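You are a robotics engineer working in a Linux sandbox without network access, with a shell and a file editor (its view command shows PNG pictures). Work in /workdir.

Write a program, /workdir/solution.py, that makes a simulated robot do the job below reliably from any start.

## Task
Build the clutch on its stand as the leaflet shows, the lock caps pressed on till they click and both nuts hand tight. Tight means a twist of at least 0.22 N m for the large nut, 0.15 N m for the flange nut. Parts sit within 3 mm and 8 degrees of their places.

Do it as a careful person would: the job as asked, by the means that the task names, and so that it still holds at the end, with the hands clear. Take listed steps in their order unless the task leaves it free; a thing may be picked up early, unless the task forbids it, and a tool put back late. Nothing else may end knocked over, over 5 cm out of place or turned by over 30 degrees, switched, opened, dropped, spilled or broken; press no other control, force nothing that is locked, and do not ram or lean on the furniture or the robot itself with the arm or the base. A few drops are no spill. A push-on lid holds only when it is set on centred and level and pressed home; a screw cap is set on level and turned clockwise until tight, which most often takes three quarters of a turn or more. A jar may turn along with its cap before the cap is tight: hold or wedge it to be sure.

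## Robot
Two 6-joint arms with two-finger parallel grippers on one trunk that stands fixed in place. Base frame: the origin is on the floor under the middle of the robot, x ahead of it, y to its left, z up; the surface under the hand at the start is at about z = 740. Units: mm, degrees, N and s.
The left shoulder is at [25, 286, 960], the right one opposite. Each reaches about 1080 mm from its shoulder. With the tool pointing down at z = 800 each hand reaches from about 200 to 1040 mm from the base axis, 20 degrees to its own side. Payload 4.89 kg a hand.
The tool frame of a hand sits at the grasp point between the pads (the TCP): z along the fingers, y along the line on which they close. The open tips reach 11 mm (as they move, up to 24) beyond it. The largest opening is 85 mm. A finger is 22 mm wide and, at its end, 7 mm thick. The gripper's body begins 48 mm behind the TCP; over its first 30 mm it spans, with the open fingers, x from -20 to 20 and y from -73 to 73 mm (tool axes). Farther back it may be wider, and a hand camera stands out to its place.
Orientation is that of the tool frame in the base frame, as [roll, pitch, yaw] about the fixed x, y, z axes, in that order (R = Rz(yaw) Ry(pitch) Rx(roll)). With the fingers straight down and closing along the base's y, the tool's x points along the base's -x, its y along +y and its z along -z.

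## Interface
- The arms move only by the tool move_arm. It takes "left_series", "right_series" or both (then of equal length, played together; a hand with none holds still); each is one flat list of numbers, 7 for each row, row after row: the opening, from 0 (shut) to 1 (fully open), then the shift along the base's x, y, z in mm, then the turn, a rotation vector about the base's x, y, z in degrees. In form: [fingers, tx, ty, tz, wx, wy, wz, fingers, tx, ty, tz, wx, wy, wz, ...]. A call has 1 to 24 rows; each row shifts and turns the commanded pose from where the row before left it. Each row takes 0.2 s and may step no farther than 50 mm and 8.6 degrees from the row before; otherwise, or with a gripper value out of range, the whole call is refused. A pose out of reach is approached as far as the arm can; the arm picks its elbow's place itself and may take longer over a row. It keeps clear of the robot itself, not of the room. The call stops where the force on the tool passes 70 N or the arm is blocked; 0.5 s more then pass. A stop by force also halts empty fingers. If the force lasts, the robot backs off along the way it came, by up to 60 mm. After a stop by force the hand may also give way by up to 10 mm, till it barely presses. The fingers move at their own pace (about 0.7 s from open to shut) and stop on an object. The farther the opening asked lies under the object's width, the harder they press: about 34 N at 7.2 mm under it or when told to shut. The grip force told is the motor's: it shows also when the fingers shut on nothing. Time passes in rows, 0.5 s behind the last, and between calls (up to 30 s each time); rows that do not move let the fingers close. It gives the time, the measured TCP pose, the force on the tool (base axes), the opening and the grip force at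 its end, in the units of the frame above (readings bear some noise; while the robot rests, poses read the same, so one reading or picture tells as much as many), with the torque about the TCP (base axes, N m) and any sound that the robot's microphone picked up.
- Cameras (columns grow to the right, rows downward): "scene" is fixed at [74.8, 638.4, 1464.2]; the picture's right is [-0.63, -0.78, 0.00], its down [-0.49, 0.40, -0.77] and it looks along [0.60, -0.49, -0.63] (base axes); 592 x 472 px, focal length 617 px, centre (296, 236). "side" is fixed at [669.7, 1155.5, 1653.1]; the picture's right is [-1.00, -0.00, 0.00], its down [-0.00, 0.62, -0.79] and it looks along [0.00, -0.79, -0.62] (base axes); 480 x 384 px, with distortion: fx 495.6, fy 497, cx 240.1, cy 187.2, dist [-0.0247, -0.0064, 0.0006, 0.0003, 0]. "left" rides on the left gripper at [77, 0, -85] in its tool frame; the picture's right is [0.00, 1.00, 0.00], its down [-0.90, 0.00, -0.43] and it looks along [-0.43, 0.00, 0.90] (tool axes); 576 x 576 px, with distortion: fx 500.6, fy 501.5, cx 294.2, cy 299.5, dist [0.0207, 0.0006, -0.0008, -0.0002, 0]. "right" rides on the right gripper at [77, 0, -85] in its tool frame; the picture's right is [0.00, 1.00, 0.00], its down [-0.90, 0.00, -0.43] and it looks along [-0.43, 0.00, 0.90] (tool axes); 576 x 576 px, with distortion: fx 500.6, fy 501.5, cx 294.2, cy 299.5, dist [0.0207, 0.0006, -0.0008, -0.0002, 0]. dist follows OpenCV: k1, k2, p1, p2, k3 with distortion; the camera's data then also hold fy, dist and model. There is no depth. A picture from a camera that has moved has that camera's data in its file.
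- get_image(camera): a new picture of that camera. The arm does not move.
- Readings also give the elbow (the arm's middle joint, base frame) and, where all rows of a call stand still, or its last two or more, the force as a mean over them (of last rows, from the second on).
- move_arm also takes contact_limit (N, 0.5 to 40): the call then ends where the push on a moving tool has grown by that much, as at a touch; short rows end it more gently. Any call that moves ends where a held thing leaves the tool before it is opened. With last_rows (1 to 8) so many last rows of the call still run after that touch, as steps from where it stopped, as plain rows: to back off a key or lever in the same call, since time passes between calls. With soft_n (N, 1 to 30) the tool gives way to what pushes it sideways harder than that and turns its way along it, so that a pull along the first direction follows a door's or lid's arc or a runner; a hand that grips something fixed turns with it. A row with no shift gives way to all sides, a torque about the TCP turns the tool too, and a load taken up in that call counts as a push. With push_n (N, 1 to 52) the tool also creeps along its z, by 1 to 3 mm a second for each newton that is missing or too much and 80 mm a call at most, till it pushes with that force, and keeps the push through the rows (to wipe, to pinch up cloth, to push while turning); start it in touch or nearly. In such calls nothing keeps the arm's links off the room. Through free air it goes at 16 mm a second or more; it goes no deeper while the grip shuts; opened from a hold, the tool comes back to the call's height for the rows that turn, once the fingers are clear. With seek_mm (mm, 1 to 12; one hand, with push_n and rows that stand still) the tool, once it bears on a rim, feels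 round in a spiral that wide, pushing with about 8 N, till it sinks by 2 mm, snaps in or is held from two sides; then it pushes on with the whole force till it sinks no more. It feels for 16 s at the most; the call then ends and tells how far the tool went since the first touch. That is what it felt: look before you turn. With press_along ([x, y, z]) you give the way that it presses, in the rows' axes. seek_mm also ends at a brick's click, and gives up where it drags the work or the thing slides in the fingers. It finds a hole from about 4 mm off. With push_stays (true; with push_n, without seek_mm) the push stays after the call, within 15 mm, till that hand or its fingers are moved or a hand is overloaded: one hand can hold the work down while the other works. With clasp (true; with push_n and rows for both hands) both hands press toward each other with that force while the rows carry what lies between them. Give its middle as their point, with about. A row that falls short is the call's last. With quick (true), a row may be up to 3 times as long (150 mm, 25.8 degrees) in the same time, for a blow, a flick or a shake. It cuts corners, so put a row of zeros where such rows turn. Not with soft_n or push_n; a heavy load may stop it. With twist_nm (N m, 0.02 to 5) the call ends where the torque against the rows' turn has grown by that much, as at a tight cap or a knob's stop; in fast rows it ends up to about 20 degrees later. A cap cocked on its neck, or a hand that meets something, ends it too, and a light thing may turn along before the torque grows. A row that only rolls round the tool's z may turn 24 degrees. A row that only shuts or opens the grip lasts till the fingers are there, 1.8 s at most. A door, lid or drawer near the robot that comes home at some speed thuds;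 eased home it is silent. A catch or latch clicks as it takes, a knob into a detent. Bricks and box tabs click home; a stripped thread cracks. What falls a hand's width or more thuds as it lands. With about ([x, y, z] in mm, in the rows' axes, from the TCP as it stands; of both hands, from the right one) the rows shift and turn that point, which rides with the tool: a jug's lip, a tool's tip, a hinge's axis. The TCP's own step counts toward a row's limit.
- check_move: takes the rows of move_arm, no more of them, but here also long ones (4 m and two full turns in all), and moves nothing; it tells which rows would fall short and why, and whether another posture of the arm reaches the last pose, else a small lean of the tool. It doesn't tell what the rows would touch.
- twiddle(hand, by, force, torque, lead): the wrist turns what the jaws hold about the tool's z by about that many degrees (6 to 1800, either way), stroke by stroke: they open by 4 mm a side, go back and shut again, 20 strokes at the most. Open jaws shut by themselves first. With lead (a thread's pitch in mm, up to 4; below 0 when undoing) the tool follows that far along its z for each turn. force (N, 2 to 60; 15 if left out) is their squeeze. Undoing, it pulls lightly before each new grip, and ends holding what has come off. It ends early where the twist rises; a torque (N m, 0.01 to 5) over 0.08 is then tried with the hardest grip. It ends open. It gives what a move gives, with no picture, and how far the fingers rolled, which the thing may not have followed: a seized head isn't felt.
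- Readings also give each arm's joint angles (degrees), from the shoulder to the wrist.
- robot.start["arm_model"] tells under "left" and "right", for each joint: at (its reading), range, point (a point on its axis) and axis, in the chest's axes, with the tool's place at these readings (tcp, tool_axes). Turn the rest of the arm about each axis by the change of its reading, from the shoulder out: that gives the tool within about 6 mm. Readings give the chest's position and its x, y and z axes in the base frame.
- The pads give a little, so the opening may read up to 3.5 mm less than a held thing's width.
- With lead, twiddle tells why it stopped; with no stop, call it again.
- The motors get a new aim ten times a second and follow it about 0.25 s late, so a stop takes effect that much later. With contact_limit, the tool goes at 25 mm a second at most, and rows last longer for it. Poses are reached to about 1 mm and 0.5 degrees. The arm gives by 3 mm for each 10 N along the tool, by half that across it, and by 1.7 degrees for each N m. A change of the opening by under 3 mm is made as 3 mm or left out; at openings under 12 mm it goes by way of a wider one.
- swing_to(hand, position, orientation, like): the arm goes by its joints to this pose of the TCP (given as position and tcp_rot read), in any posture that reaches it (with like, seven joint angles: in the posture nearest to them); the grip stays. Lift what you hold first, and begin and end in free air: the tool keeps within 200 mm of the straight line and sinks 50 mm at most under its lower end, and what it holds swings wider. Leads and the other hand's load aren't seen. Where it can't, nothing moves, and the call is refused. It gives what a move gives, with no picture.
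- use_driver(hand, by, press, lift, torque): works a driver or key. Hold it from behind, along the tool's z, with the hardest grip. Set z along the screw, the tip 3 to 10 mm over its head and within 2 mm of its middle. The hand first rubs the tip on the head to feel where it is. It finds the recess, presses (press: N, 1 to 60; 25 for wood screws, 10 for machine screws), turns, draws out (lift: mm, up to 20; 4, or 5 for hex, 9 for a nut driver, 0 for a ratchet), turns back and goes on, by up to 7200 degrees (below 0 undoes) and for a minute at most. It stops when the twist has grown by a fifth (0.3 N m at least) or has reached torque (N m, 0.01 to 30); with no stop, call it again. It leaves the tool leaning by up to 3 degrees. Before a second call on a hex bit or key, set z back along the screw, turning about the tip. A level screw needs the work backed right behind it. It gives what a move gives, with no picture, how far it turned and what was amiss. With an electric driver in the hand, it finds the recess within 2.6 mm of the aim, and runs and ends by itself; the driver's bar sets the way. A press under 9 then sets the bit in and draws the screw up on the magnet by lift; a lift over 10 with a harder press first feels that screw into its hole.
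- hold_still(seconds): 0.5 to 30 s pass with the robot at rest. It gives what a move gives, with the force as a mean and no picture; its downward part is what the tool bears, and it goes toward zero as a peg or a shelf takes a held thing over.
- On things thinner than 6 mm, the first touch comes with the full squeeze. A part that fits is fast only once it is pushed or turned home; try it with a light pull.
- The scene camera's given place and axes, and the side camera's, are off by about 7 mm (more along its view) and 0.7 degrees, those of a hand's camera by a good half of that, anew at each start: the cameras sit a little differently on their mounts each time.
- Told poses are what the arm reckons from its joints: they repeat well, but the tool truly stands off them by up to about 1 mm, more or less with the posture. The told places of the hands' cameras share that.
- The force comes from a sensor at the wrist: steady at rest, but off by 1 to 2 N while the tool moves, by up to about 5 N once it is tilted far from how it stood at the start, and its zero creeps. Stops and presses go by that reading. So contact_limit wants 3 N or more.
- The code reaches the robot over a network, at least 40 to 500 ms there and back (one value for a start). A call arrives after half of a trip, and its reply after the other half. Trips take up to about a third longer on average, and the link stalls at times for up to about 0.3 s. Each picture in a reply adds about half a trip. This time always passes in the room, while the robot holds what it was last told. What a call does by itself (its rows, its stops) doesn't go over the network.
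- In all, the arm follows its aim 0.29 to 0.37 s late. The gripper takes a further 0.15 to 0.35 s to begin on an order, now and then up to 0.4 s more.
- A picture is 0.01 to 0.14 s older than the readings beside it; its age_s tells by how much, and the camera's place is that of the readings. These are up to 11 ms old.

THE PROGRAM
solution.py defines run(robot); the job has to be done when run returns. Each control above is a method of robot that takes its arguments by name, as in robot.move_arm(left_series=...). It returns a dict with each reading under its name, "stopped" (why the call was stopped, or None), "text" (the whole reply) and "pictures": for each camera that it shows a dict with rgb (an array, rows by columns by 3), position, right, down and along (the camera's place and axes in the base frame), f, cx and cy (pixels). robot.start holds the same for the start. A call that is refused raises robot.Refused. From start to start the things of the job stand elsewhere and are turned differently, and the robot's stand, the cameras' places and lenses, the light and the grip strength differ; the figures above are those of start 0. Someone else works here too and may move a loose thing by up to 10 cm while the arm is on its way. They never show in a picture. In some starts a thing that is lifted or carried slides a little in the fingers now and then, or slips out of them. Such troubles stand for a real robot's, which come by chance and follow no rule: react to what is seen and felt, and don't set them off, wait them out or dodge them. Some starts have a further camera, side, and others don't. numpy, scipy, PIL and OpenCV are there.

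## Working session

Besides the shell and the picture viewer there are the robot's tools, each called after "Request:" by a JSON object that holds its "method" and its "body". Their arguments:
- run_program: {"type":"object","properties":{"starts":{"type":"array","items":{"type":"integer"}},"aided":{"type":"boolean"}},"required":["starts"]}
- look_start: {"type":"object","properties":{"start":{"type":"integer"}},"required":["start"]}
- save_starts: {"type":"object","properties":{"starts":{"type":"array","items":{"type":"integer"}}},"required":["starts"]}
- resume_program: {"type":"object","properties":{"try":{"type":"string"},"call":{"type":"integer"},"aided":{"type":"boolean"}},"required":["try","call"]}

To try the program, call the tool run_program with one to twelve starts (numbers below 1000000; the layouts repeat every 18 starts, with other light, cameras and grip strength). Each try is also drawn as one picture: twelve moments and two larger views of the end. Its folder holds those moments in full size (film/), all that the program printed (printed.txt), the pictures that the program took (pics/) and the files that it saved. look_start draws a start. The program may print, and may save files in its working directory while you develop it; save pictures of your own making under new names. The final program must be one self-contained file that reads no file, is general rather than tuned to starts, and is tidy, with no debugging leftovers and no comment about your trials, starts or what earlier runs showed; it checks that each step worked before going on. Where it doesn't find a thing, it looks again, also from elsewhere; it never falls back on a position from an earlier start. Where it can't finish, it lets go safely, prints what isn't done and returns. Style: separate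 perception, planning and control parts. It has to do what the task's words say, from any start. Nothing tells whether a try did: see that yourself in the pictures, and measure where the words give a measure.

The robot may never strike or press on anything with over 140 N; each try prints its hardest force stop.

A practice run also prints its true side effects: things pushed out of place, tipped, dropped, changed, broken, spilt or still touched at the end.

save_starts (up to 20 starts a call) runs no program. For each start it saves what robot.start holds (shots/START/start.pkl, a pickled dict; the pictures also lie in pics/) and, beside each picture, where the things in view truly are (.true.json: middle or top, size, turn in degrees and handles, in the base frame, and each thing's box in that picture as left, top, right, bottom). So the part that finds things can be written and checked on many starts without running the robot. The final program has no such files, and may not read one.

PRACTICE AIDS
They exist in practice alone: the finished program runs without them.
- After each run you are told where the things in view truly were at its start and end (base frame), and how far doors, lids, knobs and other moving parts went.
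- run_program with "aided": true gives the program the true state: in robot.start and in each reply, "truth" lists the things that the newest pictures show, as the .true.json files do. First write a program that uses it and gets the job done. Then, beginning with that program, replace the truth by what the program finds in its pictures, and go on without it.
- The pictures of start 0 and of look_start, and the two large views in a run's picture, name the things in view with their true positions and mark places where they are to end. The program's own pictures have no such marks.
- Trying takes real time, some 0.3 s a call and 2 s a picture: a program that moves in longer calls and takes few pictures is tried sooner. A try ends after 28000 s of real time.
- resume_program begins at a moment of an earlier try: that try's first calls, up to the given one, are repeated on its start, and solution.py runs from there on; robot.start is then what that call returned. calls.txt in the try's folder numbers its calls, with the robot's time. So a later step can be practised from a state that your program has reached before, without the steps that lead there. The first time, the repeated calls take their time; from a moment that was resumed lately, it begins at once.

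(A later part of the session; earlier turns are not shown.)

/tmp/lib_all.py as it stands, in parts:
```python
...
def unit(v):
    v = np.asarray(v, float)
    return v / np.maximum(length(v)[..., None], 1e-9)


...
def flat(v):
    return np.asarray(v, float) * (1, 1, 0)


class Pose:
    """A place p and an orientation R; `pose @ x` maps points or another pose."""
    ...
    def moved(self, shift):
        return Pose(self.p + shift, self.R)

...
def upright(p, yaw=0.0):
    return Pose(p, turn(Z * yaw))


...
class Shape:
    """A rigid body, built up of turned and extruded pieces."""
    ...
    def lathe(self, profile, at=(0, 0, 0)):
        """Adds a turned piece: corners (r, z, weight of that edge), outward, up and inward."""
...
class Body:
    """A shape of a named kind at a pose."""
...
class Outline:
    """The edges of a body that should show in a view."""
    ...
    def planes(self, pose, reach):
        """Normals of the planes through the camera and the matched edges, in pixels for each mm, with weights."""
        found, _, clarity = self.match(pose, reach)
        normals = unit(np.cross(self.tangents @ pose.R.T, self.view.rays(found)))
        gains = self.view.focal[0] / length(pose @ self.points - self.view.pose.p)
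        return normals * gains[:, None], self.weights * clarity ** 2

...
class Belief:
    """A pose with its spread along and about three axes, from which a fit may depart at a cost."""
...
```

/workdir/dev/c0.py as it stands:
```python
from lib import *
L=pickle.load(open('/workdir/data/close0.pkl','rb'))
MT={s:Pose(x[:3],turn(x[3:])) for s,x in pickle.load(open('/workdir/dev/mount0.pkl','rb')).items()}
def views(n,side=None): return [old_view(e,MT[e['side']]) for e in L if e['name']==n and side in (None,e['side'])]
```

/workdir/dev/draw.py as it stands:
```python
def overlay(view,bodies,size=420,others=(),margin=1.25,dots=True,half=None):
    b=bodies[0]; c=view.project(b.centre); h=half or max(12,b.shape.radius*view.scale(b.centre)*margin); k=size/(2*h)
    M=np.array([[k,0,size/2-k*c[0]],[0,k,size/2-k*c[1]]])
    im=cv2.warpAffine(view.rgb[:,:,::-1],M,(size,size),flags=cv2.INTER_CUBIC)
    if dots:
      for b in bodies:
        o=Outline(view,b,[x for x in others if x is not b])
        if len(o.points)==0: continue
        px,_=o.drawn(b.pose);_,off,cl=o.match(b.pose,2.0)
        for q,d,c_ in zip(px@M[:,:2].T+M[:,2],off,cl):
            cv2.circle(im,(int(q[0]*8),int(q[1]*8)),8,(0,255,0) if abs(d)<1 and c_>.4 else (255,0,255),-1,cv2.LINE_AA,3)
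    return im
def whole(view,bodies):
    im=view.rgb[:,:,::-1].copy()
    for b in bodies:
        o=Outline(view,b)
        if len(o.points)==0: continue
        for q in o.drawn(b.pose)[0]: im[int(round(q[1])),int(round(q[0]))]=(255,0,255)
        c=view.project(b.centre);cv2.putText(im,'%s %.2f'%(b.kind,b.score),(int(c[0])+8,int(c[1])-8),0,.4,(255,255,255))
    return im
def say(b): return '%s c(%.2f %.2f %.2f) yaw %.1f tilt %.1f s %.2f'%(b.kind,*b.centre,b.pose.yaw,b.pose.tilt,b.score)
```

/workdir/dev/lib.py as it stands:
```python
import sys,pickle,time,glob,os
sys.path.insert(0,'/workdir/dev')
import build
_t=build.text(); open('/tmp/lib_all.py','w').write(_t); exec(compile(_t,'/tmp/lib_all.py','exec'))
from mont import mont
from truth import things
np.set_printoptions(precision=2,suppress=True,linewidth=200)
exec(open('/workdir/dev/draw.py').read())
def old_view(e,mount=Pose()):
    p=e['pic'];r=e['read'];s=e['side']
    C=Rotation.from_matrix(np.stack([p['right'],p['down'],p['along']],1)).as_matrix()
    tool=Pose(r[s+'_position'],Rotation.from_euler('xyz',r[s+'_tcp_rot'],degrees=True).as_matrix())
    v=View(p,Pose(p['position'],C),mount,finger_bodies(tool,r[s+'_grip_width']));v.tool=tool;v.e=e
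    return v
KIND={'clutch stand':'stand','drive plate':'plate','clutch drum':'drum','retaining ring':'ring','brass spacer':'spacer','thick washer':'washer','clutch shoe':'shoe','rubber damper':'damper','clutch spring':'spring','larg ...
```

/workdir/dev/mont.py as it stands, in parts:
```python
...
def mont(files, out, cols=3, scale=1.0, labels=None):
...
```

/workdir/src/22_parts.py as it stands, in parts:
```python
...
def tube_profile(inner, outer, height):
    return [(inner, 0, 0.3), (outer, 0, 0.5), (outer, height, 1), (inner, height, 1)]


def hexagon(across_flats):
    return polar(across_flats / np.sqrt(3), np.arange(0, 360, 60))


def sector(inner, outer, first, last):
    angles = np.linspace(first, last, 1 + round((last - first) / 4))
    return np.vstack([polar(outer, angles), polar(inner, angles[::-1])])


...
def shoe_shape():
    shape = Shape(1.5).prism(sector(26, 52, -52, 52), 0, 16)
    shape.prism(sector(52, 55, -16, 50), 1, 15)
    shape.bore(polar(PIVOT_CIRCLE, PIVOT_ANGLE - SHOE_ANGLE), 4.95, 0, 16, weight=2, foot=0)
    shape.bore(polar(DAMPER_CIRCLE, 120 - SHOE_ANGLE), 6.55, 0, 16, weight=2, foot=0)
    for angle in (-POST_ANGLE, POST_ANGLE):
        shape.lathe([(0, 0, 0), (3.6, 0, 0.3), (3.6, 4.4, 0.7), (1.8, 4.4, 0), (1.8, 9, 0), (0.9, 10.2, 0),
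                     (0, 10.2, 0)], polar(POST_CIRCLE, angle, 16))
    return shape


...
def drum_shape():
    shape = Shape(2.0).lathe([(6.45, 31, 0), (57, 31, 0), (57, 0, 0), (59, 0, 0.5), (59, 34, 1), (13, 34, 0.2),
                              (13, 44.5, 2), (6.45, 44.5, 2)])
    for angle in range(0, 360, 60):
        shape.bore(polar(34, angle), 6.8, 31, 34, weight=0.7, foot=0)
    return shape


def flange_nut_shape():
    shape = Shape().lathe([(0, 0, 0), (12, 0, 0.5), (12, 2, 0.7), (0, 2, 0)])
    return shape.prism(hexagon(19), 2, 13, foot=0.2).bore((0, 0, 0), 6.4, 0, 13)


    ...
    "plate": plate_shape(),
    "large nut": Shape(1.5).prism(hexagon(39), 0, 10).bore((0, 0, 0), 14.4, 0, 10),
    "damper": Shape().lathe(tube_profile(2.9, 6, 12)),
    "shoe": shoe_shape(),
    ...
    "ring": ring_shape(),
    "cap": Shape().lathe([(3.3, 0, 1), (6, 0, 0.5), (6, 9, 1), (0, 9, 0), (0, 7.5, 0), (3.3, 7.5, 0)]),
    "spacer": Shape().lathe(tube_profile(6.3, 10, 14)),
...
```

View /workdir/view/a.png

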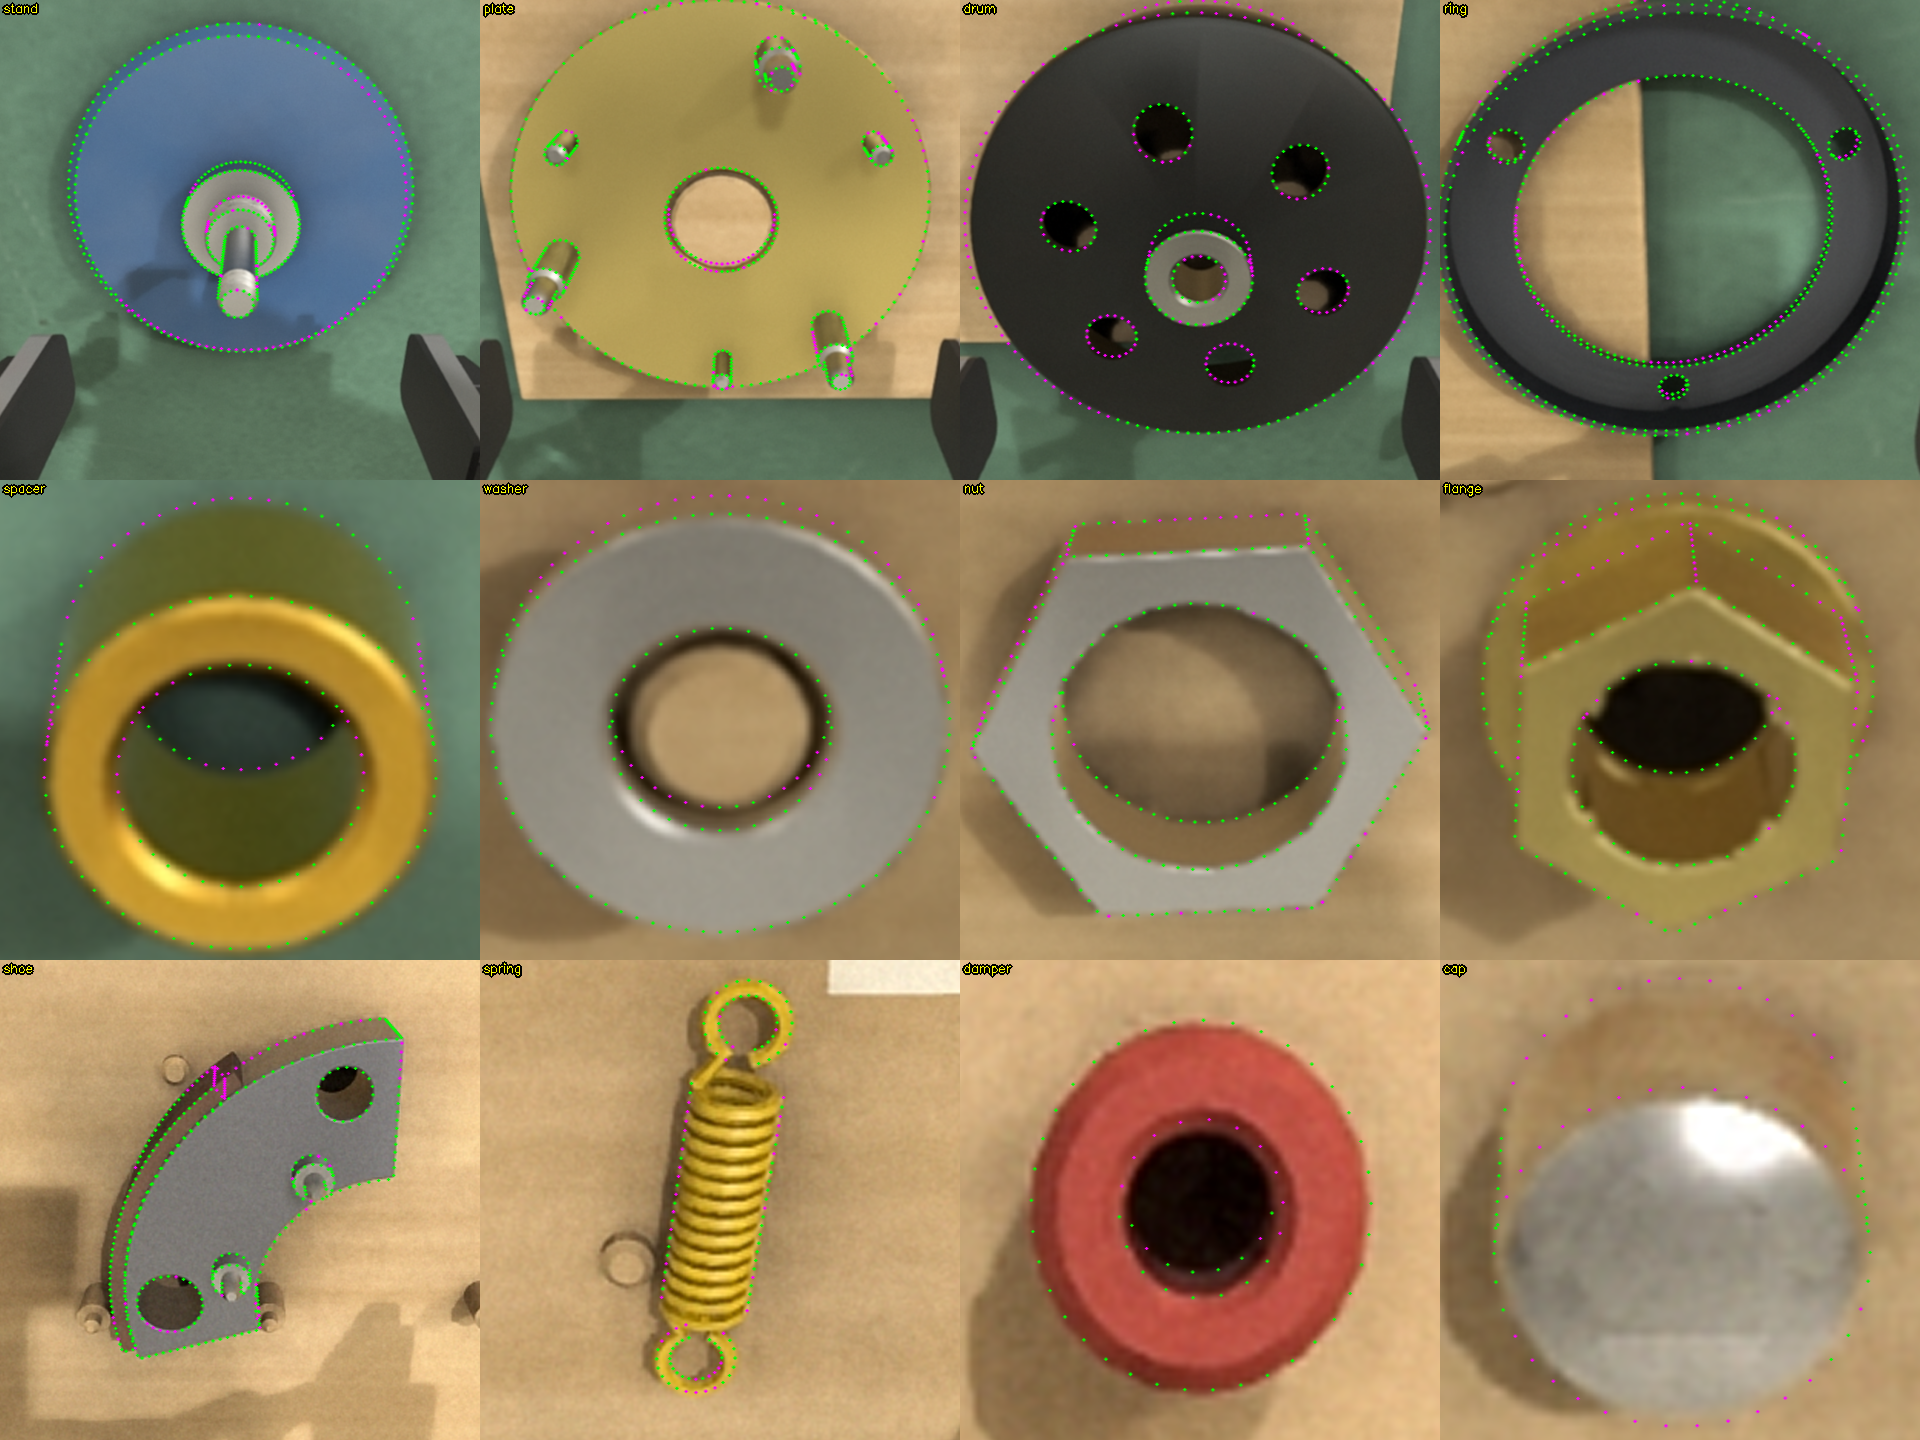

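```bash
cd /workdir && cat >> dev/draw.py <<'E'
def edge_report(b,views,reach=2.5,others=()):
    rows=[]
    for v in views:
        o=Outline(v,b,others);n,w=o.planes(b.pose,reach);m=dot(n,b.pose@o.points-v.pose.p);nl=n@b.pose.R
        out=np.cross(o.tangents,Z);vert=abs(o.tangents[:,2])>.9;out[vert]=unit(flat(o.points[vert]))
        rows.append(np.c_[np.round(dot(o.points,out),1),np.where(vert,-1,np.round(o.points[:,2],1)),dot(nl,out),nl[:,2],m,w/o.weights])
    A=np.vstack(rows)
    for k in np.unique(A[:,:2],axis=0):
        a=A[(A[:,:2]==k).all(1)]
        if len(a)<25: continue
        x=least_squares(lambda x:np.r_[(a[:,2:4]@x+a[:,4])*np.sqrt(a[:,5]),x*.1],[0,0],loss='cauchy',f_scale=.5)
        print('   r %.1f z %.1f -> r %.2f z %.2f  n %d clar %.2f med %.2f'%(*k,*(k+x.x),len(a),a[:,5].mean(),np.median(abs(a[:,2:4]@x.x+a[:,4]))))
E
cat > /tmp/t3.py <<'E'
import sys;sys.path.insert(0,'/workdir/dev')
from c0 import *
F=pickle.load(open('/workdir/data/fit0.pkl','rb'))
SHAPES['damper']=Shape().lathe([(2.8,0,.3),(6,0,.5),(6,11,1),(5,12,.7),(3.4,12,.7),(2.8,11.4,.7)])
SHAPES['cap']=Shape().lathe([(3.3,0,1),(6,0,.5),(6,7.5,0),(5.6,8,1),(0,8,0),(0,7,0),(3.3,7,0)])
ims=[]
for n in ['stand','plate','drum','ring','spacer','washer','nut','flange','damper','cap']:
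    k,p,R=F[n];vs=views(n,'left' if n=='stand' else None)
    b=fit(Body(k,Pose(p,R).moved(Z*(n in('cap','damper')))),vs,reaches=(3,2,1.5,1.5));print(say(b),b.pose.p);edge_report(b,vs,2.5 if n!='damper' else 1.5)
    if n in('cap','damper','flange'): ims+=[overlay(v,[b],270,dots=i%2) for i,v in enumerate(vs)]
k,p,R=F['spring'];ims+=[overlay(v,[Body(k,Pose(p,R))],270,dots=0,margin=1.05) for v in views('spring')]
k,p,R=F['shoe'];ims+=[overlay(v,[Body(k,Pose(p,R))],270,dots=0,margin=1.05) for v in views('shoe')]
mont(ims,'/workdir/view/a.png',7,1)
E
python3 /tmp/t3.py
```

```text
stand c(688.23 -1.27 786.55) yaw 3.9 tilt 0.0 s 0.78 [688.2   -1.28 739.8 ]
   r 4.8 z 93.5 -> r 4.81 z 93.56  n 105 clar 0.81 med 0.24
   r 6.0 z -1.0 -> r 5.91 z -1.00  n 264 clar 0.80 med 0.37
   r 6.0 z 47.3 -> r 5.94 z 47.59  n 48 clar 0.72 med 0.19
   r 12.8 z 47.3 -> r 12.80 z 47.36  n 221 clar 0.83 med 0.31
   r 13.5 z -1.0 -> r 13.96 z -1.00  n 72 clar 0.74 med 0.66
   r 13.5 z 34.0 -> r 13.70 z 33.76  n 105 clar 0.78 med 0.71
   r 24.0 z -1.0 -> r 24.00 z -1.00  n 72 clar 0.82 med 0.36
   r 24.0 z 21.0 -> r 23.98 z 20.74  n 169 clar 0.50 med 0.37
   r 24.0 z 34.0 -> r 24.13 z 33.98  n 474 clar 0.97 med 0.22
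   r 71.0 z 21.0 -> r 71.03 z 21.33  n 835 clar 0.74 med 0.34
   r 75.0 z 0.0 -> r 74.90 z 1.77  n 38 clar 0.51 med 0.23
   r 75.0 z 17.0 -> r 75.07 z 16.95  n 802 clar 0.85 med 0.25
plate c(782.96 248.30 776.83) yaw -0.0 tilt 0.0 s 0.74 [782.97 248.3  762.73]
   r -34.8 z 3.0 -> r -34.88 z 2.92  n 29 clar 0.78 med 0.24
   r -34.8 z 14.0 -> r -34.81 z 13.88  n 42 clar 0.58 med 0.37
   r 2.5 z 14.0 -> r 2.54 z 13.94  n 40 clar 0.76 med 0.26
   r 14.0 z 0.0 -> r 13.18 z 2.95  n 246 clar 0.83 med 0.60
   r 14.7 z 3.0 -> r 14.67 z 3.00  n 56 clar 0.96 med 0.43
   r 14.8 z 3.0 -> r 14.79 z 3.03  n 371 clar 0.95 med 0.37
   r 24.0 z 14.0 -> r 24.04 z 13.76  n 28 clar 0.79 med 0.39
   r 39.8 z 14.0 -> r 39.81 z 13.91  n 40 clar 0.72 med 0.30
   r 40.6 z -1.0 -> r 40.70 z -1.00  n 38 clar 0.74 med 0.42
   r 40.7 z -1.0 -> r 40.68 z -1.00  n 26 clar 0.74 med 0.28
   r 41.0 z -1.0 -> r 40.97 z -1.00  n 37 clar 0.79 med 0.29
   r 42.8 z -1.0 -> r 43.74 z -1.00  n 27 clar 0.77 med 0.35
   r 43.2 z -1.0 -> r 42.01 z -1.00  n 37 clar 0.72 med 0.17
   r 45.5 z -1.0 -> r 45.51 z -1.00  n 41 clar 0.68 med 0.24
   r 45.6 z -1.0 -> r 45.64 z -1.00  n 60 clar 0.69 med 0.60
   r 53.7 z 3.0 -> r 53.71 z 2.94  n 798 clar 0.84 med 0.38
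   r 54.0 z 0.0 -> r 54.00 z 0.01  n 129 clar 0.85 med 0.43
drum c(807.41 406.14 770.49) yaw 14.0 tilt 1.6 s 0.58 [806.91 405.79 748.24]
   r -26.8 z 34.0 -> r -27.06 z 33.49  n 41 clar 0.81 med 0.73
   r -25.7 z 34.0 -> r -26.02 z 33.33  n 42 clar 0.83 med 0.69
   r -23.8 z 34.0 -> r -24.11 z 33.37  n 42 clar 0.79 med 0.63
   r -21.3 z 34.0 -> r -21.45 z 34.32  n 42 clar 0.86 med 0.79
   r -18.1 z 34.0 -> r -18.22 z 34.08  n 42 clar 0.75 med 0.87
   r -14.4 z 34.0 -> r -14.65 z 34.37  n 42 clar 0.84 med 0.93
   r -10.2 z 34.0 -> r -10.25 z 34.27  n 42 clar 0.79 med 0.43
   r -5.6 z 34.0 -> r -5.72 z 34.41  n 42 clar 0.86 med 0.73
   r -0.8 z 34.0 -> r -0.90 z 34.25  n 42 clar 0.77 med 0.73
   r 4.3 z 34.0 -> r 4.25 z 34.21  n 42 clar 0.80 med 0.72
   r 6.4 z 44.5 -> r 6.41 z 43.99  n 112 clar 0.90 med 0.59
   r 6.5 z 44.5 -> r 6.46 z 43.96  n 28 clar 0.89 med 0.41
   r 9.3 z 34.0 -> r 9.13 z 34.22  n 42 clar 0.81 med 0.83
   r 13.0 z -1.0 -> r 12.72 z -1.00  n 60 clar 0.68 med 0.87
   r 13.0 z 34.0 -> r 12.98 z 34.52  n 99 clar 0.50 med 0.36
   r 13.0 z 44.5 -> r 12.97 z 44.83  n 280 clar 0.95 med 0.42
   r 14.4 z 34.0 -> r 14.21 z 34.15  n 42 clar 0.85 med 0.69
   r 19.2 z 34.0 -> r 19.01 z 34.09  n 42 clar 0.84 med 0.68
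   r 23.8 z 34.0 -> r 23.64 z 33.77  n 42 clar 0.84 med 0.54
   r 28.0 z 34.0 -> r 27.87 z 33.74  n 42 clar 0.85 med 0.72
   r 31.7 z 34.0 -> r 31.55 z 33.59  n 42 clar 0.82 med 0.62
   r 34.9 z 34.0 -> r 34.81 z 33.58  n 42 clar 0.84 med 0.61
   r 37.4 z 34.0 -> r 37.30 z 33.52  n 42 clar 0.81 med 0.53
   r 39.3 z 34.0 -> r 39.23 z 33.64  n 42 clar 0.76 med 0.73
   r 40.4 z 34.0 -> r 40.33 z 33.37  n 42 clar 0.84 med 0.39
   r 59.0 z -1.0 -> r 58.75 z -1.00  n 34 clar 0.88 med 0.42
   r 59.0 z 0.0 -> r 58.26 z -0.08  n 73 clar 0.71 med 0.46
   r 59.0 z 34.0 -> r 58.85 z 33.86  n 840 clar 0.59 med 1.05
ring c(641.86 468.97 752.61) yaw -2.3 tilt 8.5 s 0.73 [641.86 468.23 747.66]
   r -38.8 z 2.0 -> r -38.87 z 2.02  n 42 clar 0.86 med 0.20
   r -31.4 z 2.0 -> r -31.47 z 2.06  n 42 clar 0.82 med 0.20
   r -18.0 z 2.0 -> r -18.04 z 2.03  n 42 clar 0.85 med 0.28
   r -0.8 z 2.0 -> r -0.85 z 1.94  n 42 clar 0.85 med 0.23
   r 17.2 z 0.0 -> r 17.02 z 1.85  n 26 clar 0.54 med 0.33
   r 17.2 z 2.0 -> r 17.15 z 1.94  n 42 clar 0.78 med 0.32
   r 32.9 z 0.0 -> r 32.70 z 1.94  n 30 clar 0.50 med 0.28
   r 32.9 z 2.0 -> r 32.86 z 1.95  n 42 clar 0.71 med 0.25
   r 37.2 z 0.0 -> r 37.47 z -0.25  n 583 clar 0.78 med 0.85
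   r 37.2 z 2.0 -> r 37.28 z 1.90  n 840 clar 0.82 med 0.27
   r 43.5 z 0.0 -> r 43.72 z 0.02  n 30 clar 0.51 med 0.61
   r 43.5 z 2.0 -> r 43.48 z 2.15  n 42 clar 0.74 med 0.35
   r 51.0 z 10.0 -> r 50.97 z 9.87  n 840 clar 0.82 med 0.22
   r 52.5 z -1.0 -> r 52.51 z -1.00  n 56 clar 0.65 med 0.35
   r 52.5 z 0.0 -> r 52.54 z 1.21  n 148 clar 0.61 med 0.43
   r 52.5 z 10.0 -> r 52.55 z 9.95  n 840 clar 0.77 med 0.19
spacer c(653.65 130.39 746.55) yaw -11.7 tilt 0.7 s 0.78 [653.64 130.31 739.55]
   r 6.3 z 0.0 -> r 6.24 z 0.72  n 114 clar 0.84 med 0.33
   r 6.3 z 14.0 -> r 6.30 z 13.80  n 273 clar 0.96 med 0.29
   r 10.0 z -1.0 -> r 9.66 z -1.00  n 168 clar 0.60 med 0.88
   r 10.0 z 0.0 -> r 9.92 z 0.64  n 162 clar 0.64 med 0.26
   r 10.0 z 14.0 -> r 9.94 z 14.04  n 434 clar 0.95 med 0.24
washer c(601.01 280.18 760.78) yaw 7.4 tilt 0.7 s 0.78 [601.02 280.17 759.28]
   r 6.3 z 0.0 -> r 6.48 z -0.70  n 143 clar 0.81 med 0.79
   r 6.3 z 3.0 -> r 6.27 z 2.95  n 273 clar 0.95 med 0.34
   r 13.0 z -1.0 -> r 12.70 z -1.00  n 36 clar 0.84 med 0.53
   r 13.0 z 0.0 -> r 12.63 z 0.34  n 201 clar 0.58 med 1.16
   r 13.0 z 3.0 -> r 12.94 z 3.02  n 567 clar 0.90 med 0.39
large nut c(686.93 354.27 753.61) yaw 33.1 tilt 0.2 s 0.79 [686.94 354.29 748.61]
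   r 14.4 z 0.0 -> r 14.28 z 0.51  n 248 clar 0.84 med 0.29
   r 14.4 z 10.0 -> r 14.38 z 10.13  n 420 clar 0.89 med 0.37
   r 19.5 z 0.0 -> r 19.11 z -1.13  n 210 clar 0.51 med 0.47
   r 19.5 z 10.0 -> r 19.41 z 9.89  n 630 clar 0.89 med 0.34
   r 22.5 z -1.0 -> r 22.33 z -1.00  n 140 clar 0.31 med 0.63
flange nut c(618.97 227.16 755.16) yaw -2.7 tilt 0.6 s 0.72 [619.01 227.11 748.66]
   r 6.4 z 0.0 -> r 6.31 z 0.48  n 102 clar 0.83 med 0.32
   r 6.4 z 13.0 -> r 6.39 z 13.07  n 280 clar 0.84 med 0.50
   r 9.5 z 2.0 -> r 9.44 z 2.69  n 176 clar 0.57 med 0.42
   r 9.5 z 13.0 -> r 9.38 z 12.91  n 462 clar 0.78 med 0.39
   r 11.0 z -1.0 -> r 10.89 z -1.00  n 242 clar 0.47 med 0.75
   r 12.0 z 0.0 -> r 11.73 z 0.22  n 191 clar 0.74 med 0.73
   r 12.0 z 2.0 -> r 11.96 z 2.02  n 362 clar 0.73 med 0.42
damper c(663.27 -236.56 754.88) yaw -9.4 tilt 0.7 s 0.77 [ 663.21 -236.5   748.88]
   r 2.8 z 11.4 -> r 2.65 z 11.17  n 119 clar 0.91 med 0.31
   r 3.4 z 12.0 -> r 3.32 z 12.12  n 147 clar 0.64 med 0.42
   r 5.0 z 12.0 -> r 5.02 z 12.15  n 217 clar 0.69 med 0.35
   r 6.0 z -1.0 -> r 5.98 z -1.00  n 132 clar 0.92 med 0.29
   r 6.0 z 0.0 -> r 5.85 z 0.50  n 101 clar 0.86 med 0.24
   r 6.0 z 11.0 -> r 5.98 z 10.89  n 259 clar 0.85 med 0.26
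cap c(659.20 -403.61 752.72) yaw -13.3 tilt 0.2 s 0.70 [ 659.2  -403.62  748.72]
   r 5.6 z 8.0 -> r 5.62 z 7.99  n 245 clar 0.76 med 0.30
   r 6.0 z -1.0 -> r 5.97 z -1.00  n 96 clar 0.57 med 0.66
   r 6.0 z 0.0 -> r 5.80 z -0.35  n 98 clar 0.50 med 0.45
```

View /workdir/view/a.png

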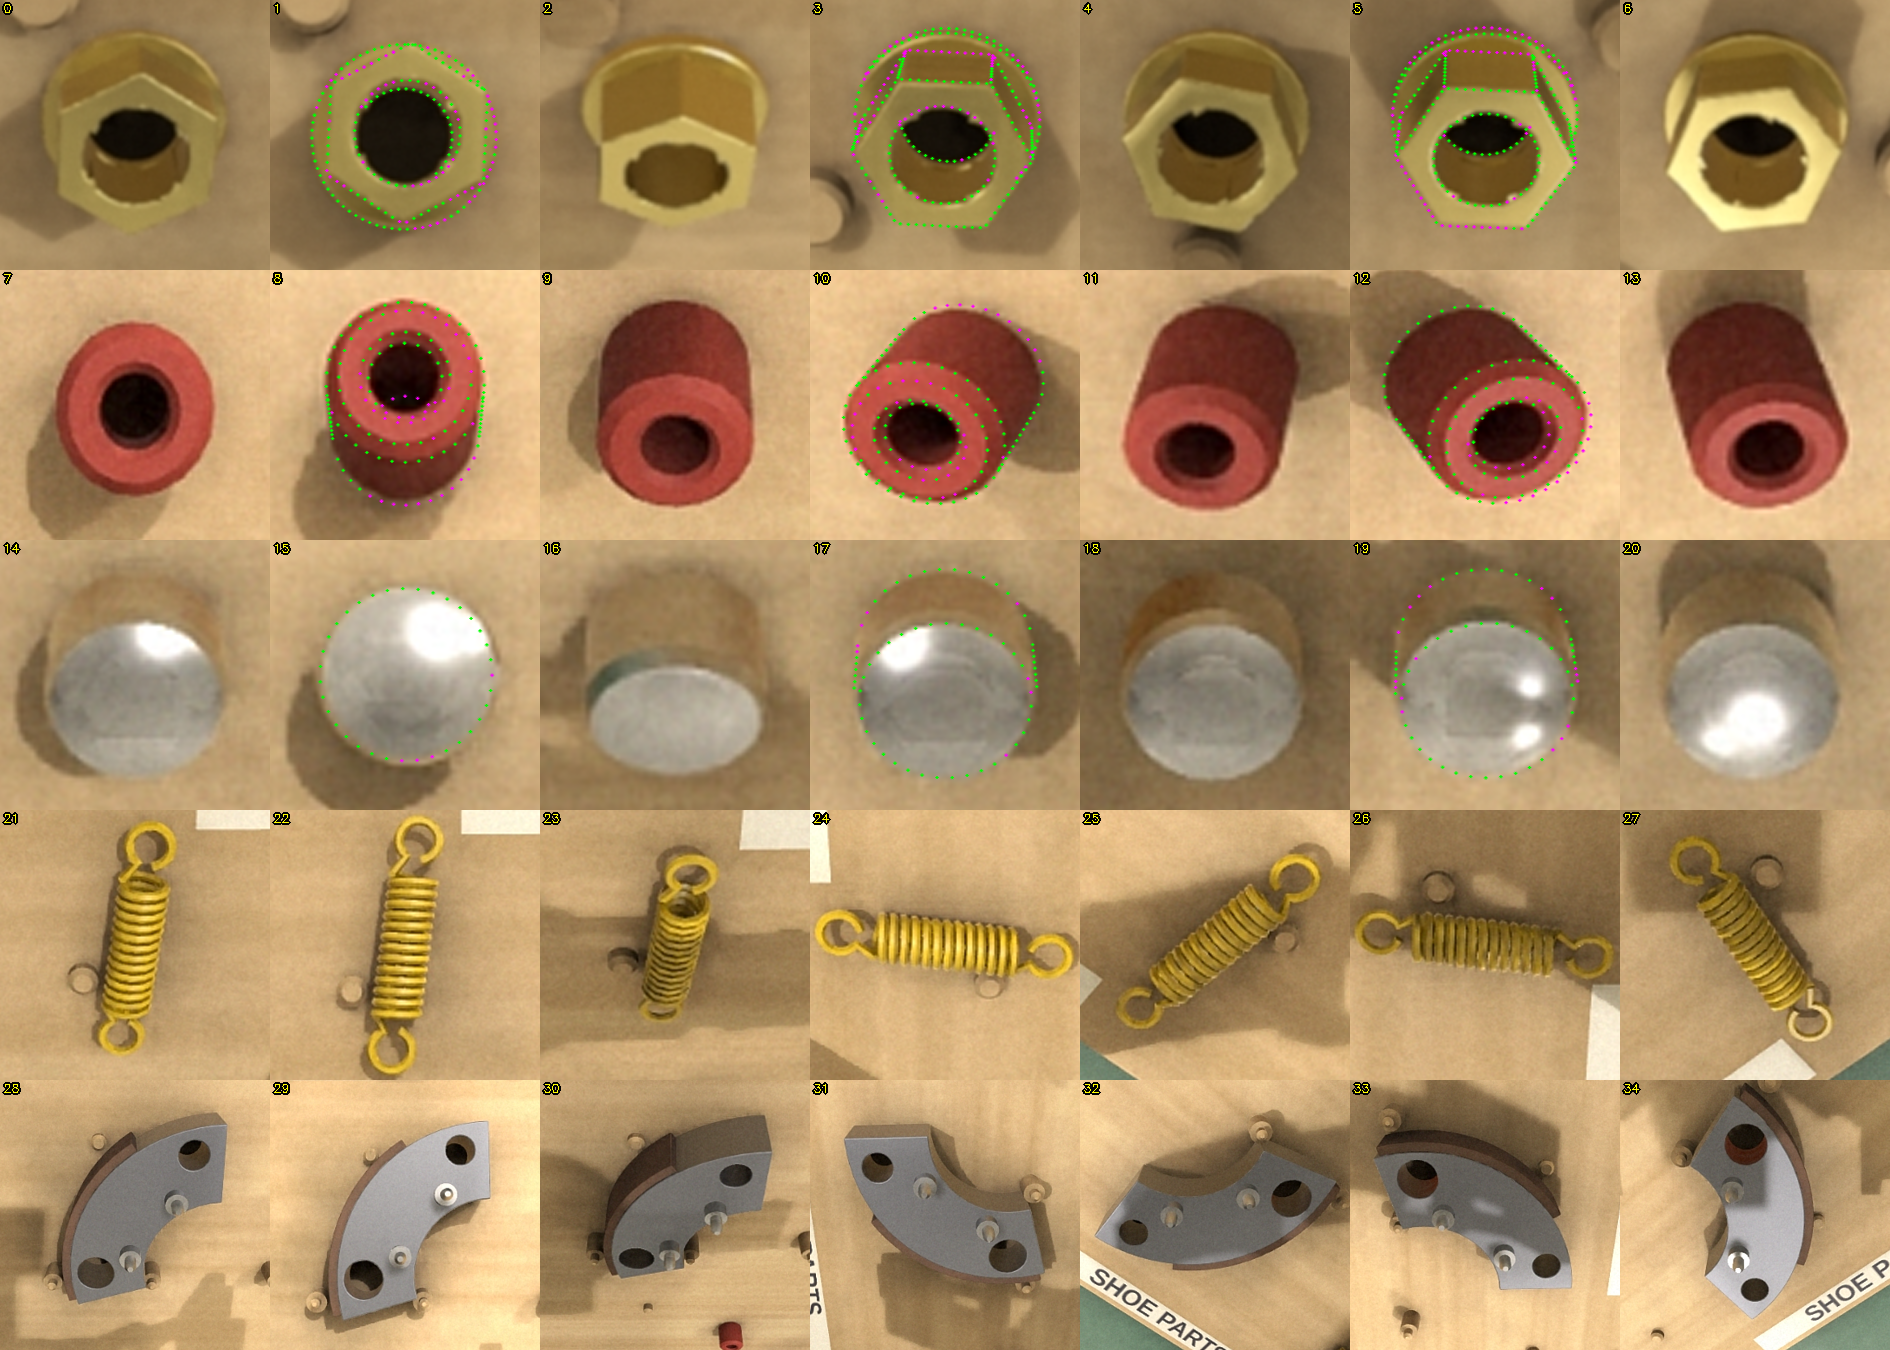

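```bash
cd /workdir && python3 - <<'E'
import re
p='src/22_parts.py';s=open(p).read()
s=s.replace('''"damper": Shape().lathe(tube_profile(2.9, 6, 12)),''','''"damper": Shape().lathe([(2.65, 0.8, 0.7), (3.35, 0, 0.4), (5, 0, 0.4), (6, 1, 1), (6, 11, 1), (5, 12, 0.4),
                             (3.35, 12, 0.4), (2.65, 11.2, 0.7)]),''')
s=s.replace('''[(3.3, 0, 1), (6, 0, 0.5), (6, 9, 1), (0, 9, 0), (0, 7.5, 0), (3.3, 7.5, 0)]''','''[(3.3, 0, 1), (6, 0, 0.5), (6, 7.2, 0), (5.6, 8, 1.5), (0, 8, 0), (0, 7, 0), (3.3, 7, 0)]''')
s=s.replace('sector(52, 55, -16, 50)','sector(52, 55, -20, 50)').replace('hexagon(39), 0, 10','hexagon(38.8), 0, 10').replace('hexagon(19)','hexagon(18.8)')
s=s.replace('[(inner, 0, 0.3), (outer, 0, 0.5), (outer, height, 1), (inner, height, 1)]','[(inner, 0, 0.2), (outer, 0, 0.3), (outer, height, 1.3), (inner, height, 1.3)]')
s=s.replace('(59, 0, 0.5), (59, 34, 1), (13, 34, 0.2),\n                              (13, 44.5, 2), (6.45, 44.5, 2)','(58.7, 0, 0.5), (58.7, 33, 0), (58.3, 33.7, 1),\n                              (13, 33.7, 0.2), (13, 44.5, 2), (6.45, 44.5, 2)').replace('6.8, 31, 34,','6.95, 31, 33.7,')
open(p,'w').write(s)
E
cat > /tmp/t3.py <<'E'
import sys;sys.path.insert(0,'/workdir/dev')
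from c0 import *
F=pickle.load(open('/workdir/data/fit0.pkl','rb'))
k,p,R=F['drum'];vs=views('drum')
b=Body(k,upright((807.4,406.3,748.7),14));b=fit(b,vs,belief=Belief(b.pose,(5,5,.02),(.01,.01,5)),reaches=(4,3,2,1.5));print(say(b));edge_report(b,vs,4)
print(say(fit(b,vs)))
mont([overlay(v,[b],900,margin=.95) for v in vs[1:3]],'/workdir/view/a.png',2,1)
E
python3 /tmp/t3.py | grep -v "n 42"
```

```text
drum c(807.86 406.42 770.93) yaw 14.1 tilt 0.0 s 0.63
   r 6.4 z 44.5 -> r 6.37 z 43.61  n 112 clar 0.92 med 0.65
   r 6.5 z 44.5 -> r 6.45 z 43.56  n 28 clar 0.92 med 0.42
   r 13.0 z -1.0 -> r 12.68 z -1.00  n 60 clar 0.70 med 0.86
   r 13.0 z 33.7 -> r 12.94 z 34.00  n 102 clar 0.50 med 0.29
   r 13.0 z 44.5 -> r 12.96 z 44.43  n 280 clar 0.96 med 0.39
   r 24.0 z 33.7 -> r 23.82 z 34.21  n 28 clar 0.89 med 0.40
   r 58.3 z 33.7 -> r 58.15 z 32.99  n 840 clar 0.91 med 0.44
   r 58.7 z -1.0 -> r 58.88 z -1.00  n 32 clar 0.93 med 0.32
   r 58.7 z 0.0 -> r 58.87 z 0.13  n 75 clar 0.91 med 0.17
drum c(807.84 406.42 770.33) yaw 14.0 tilt 0.1 s 0.66
```

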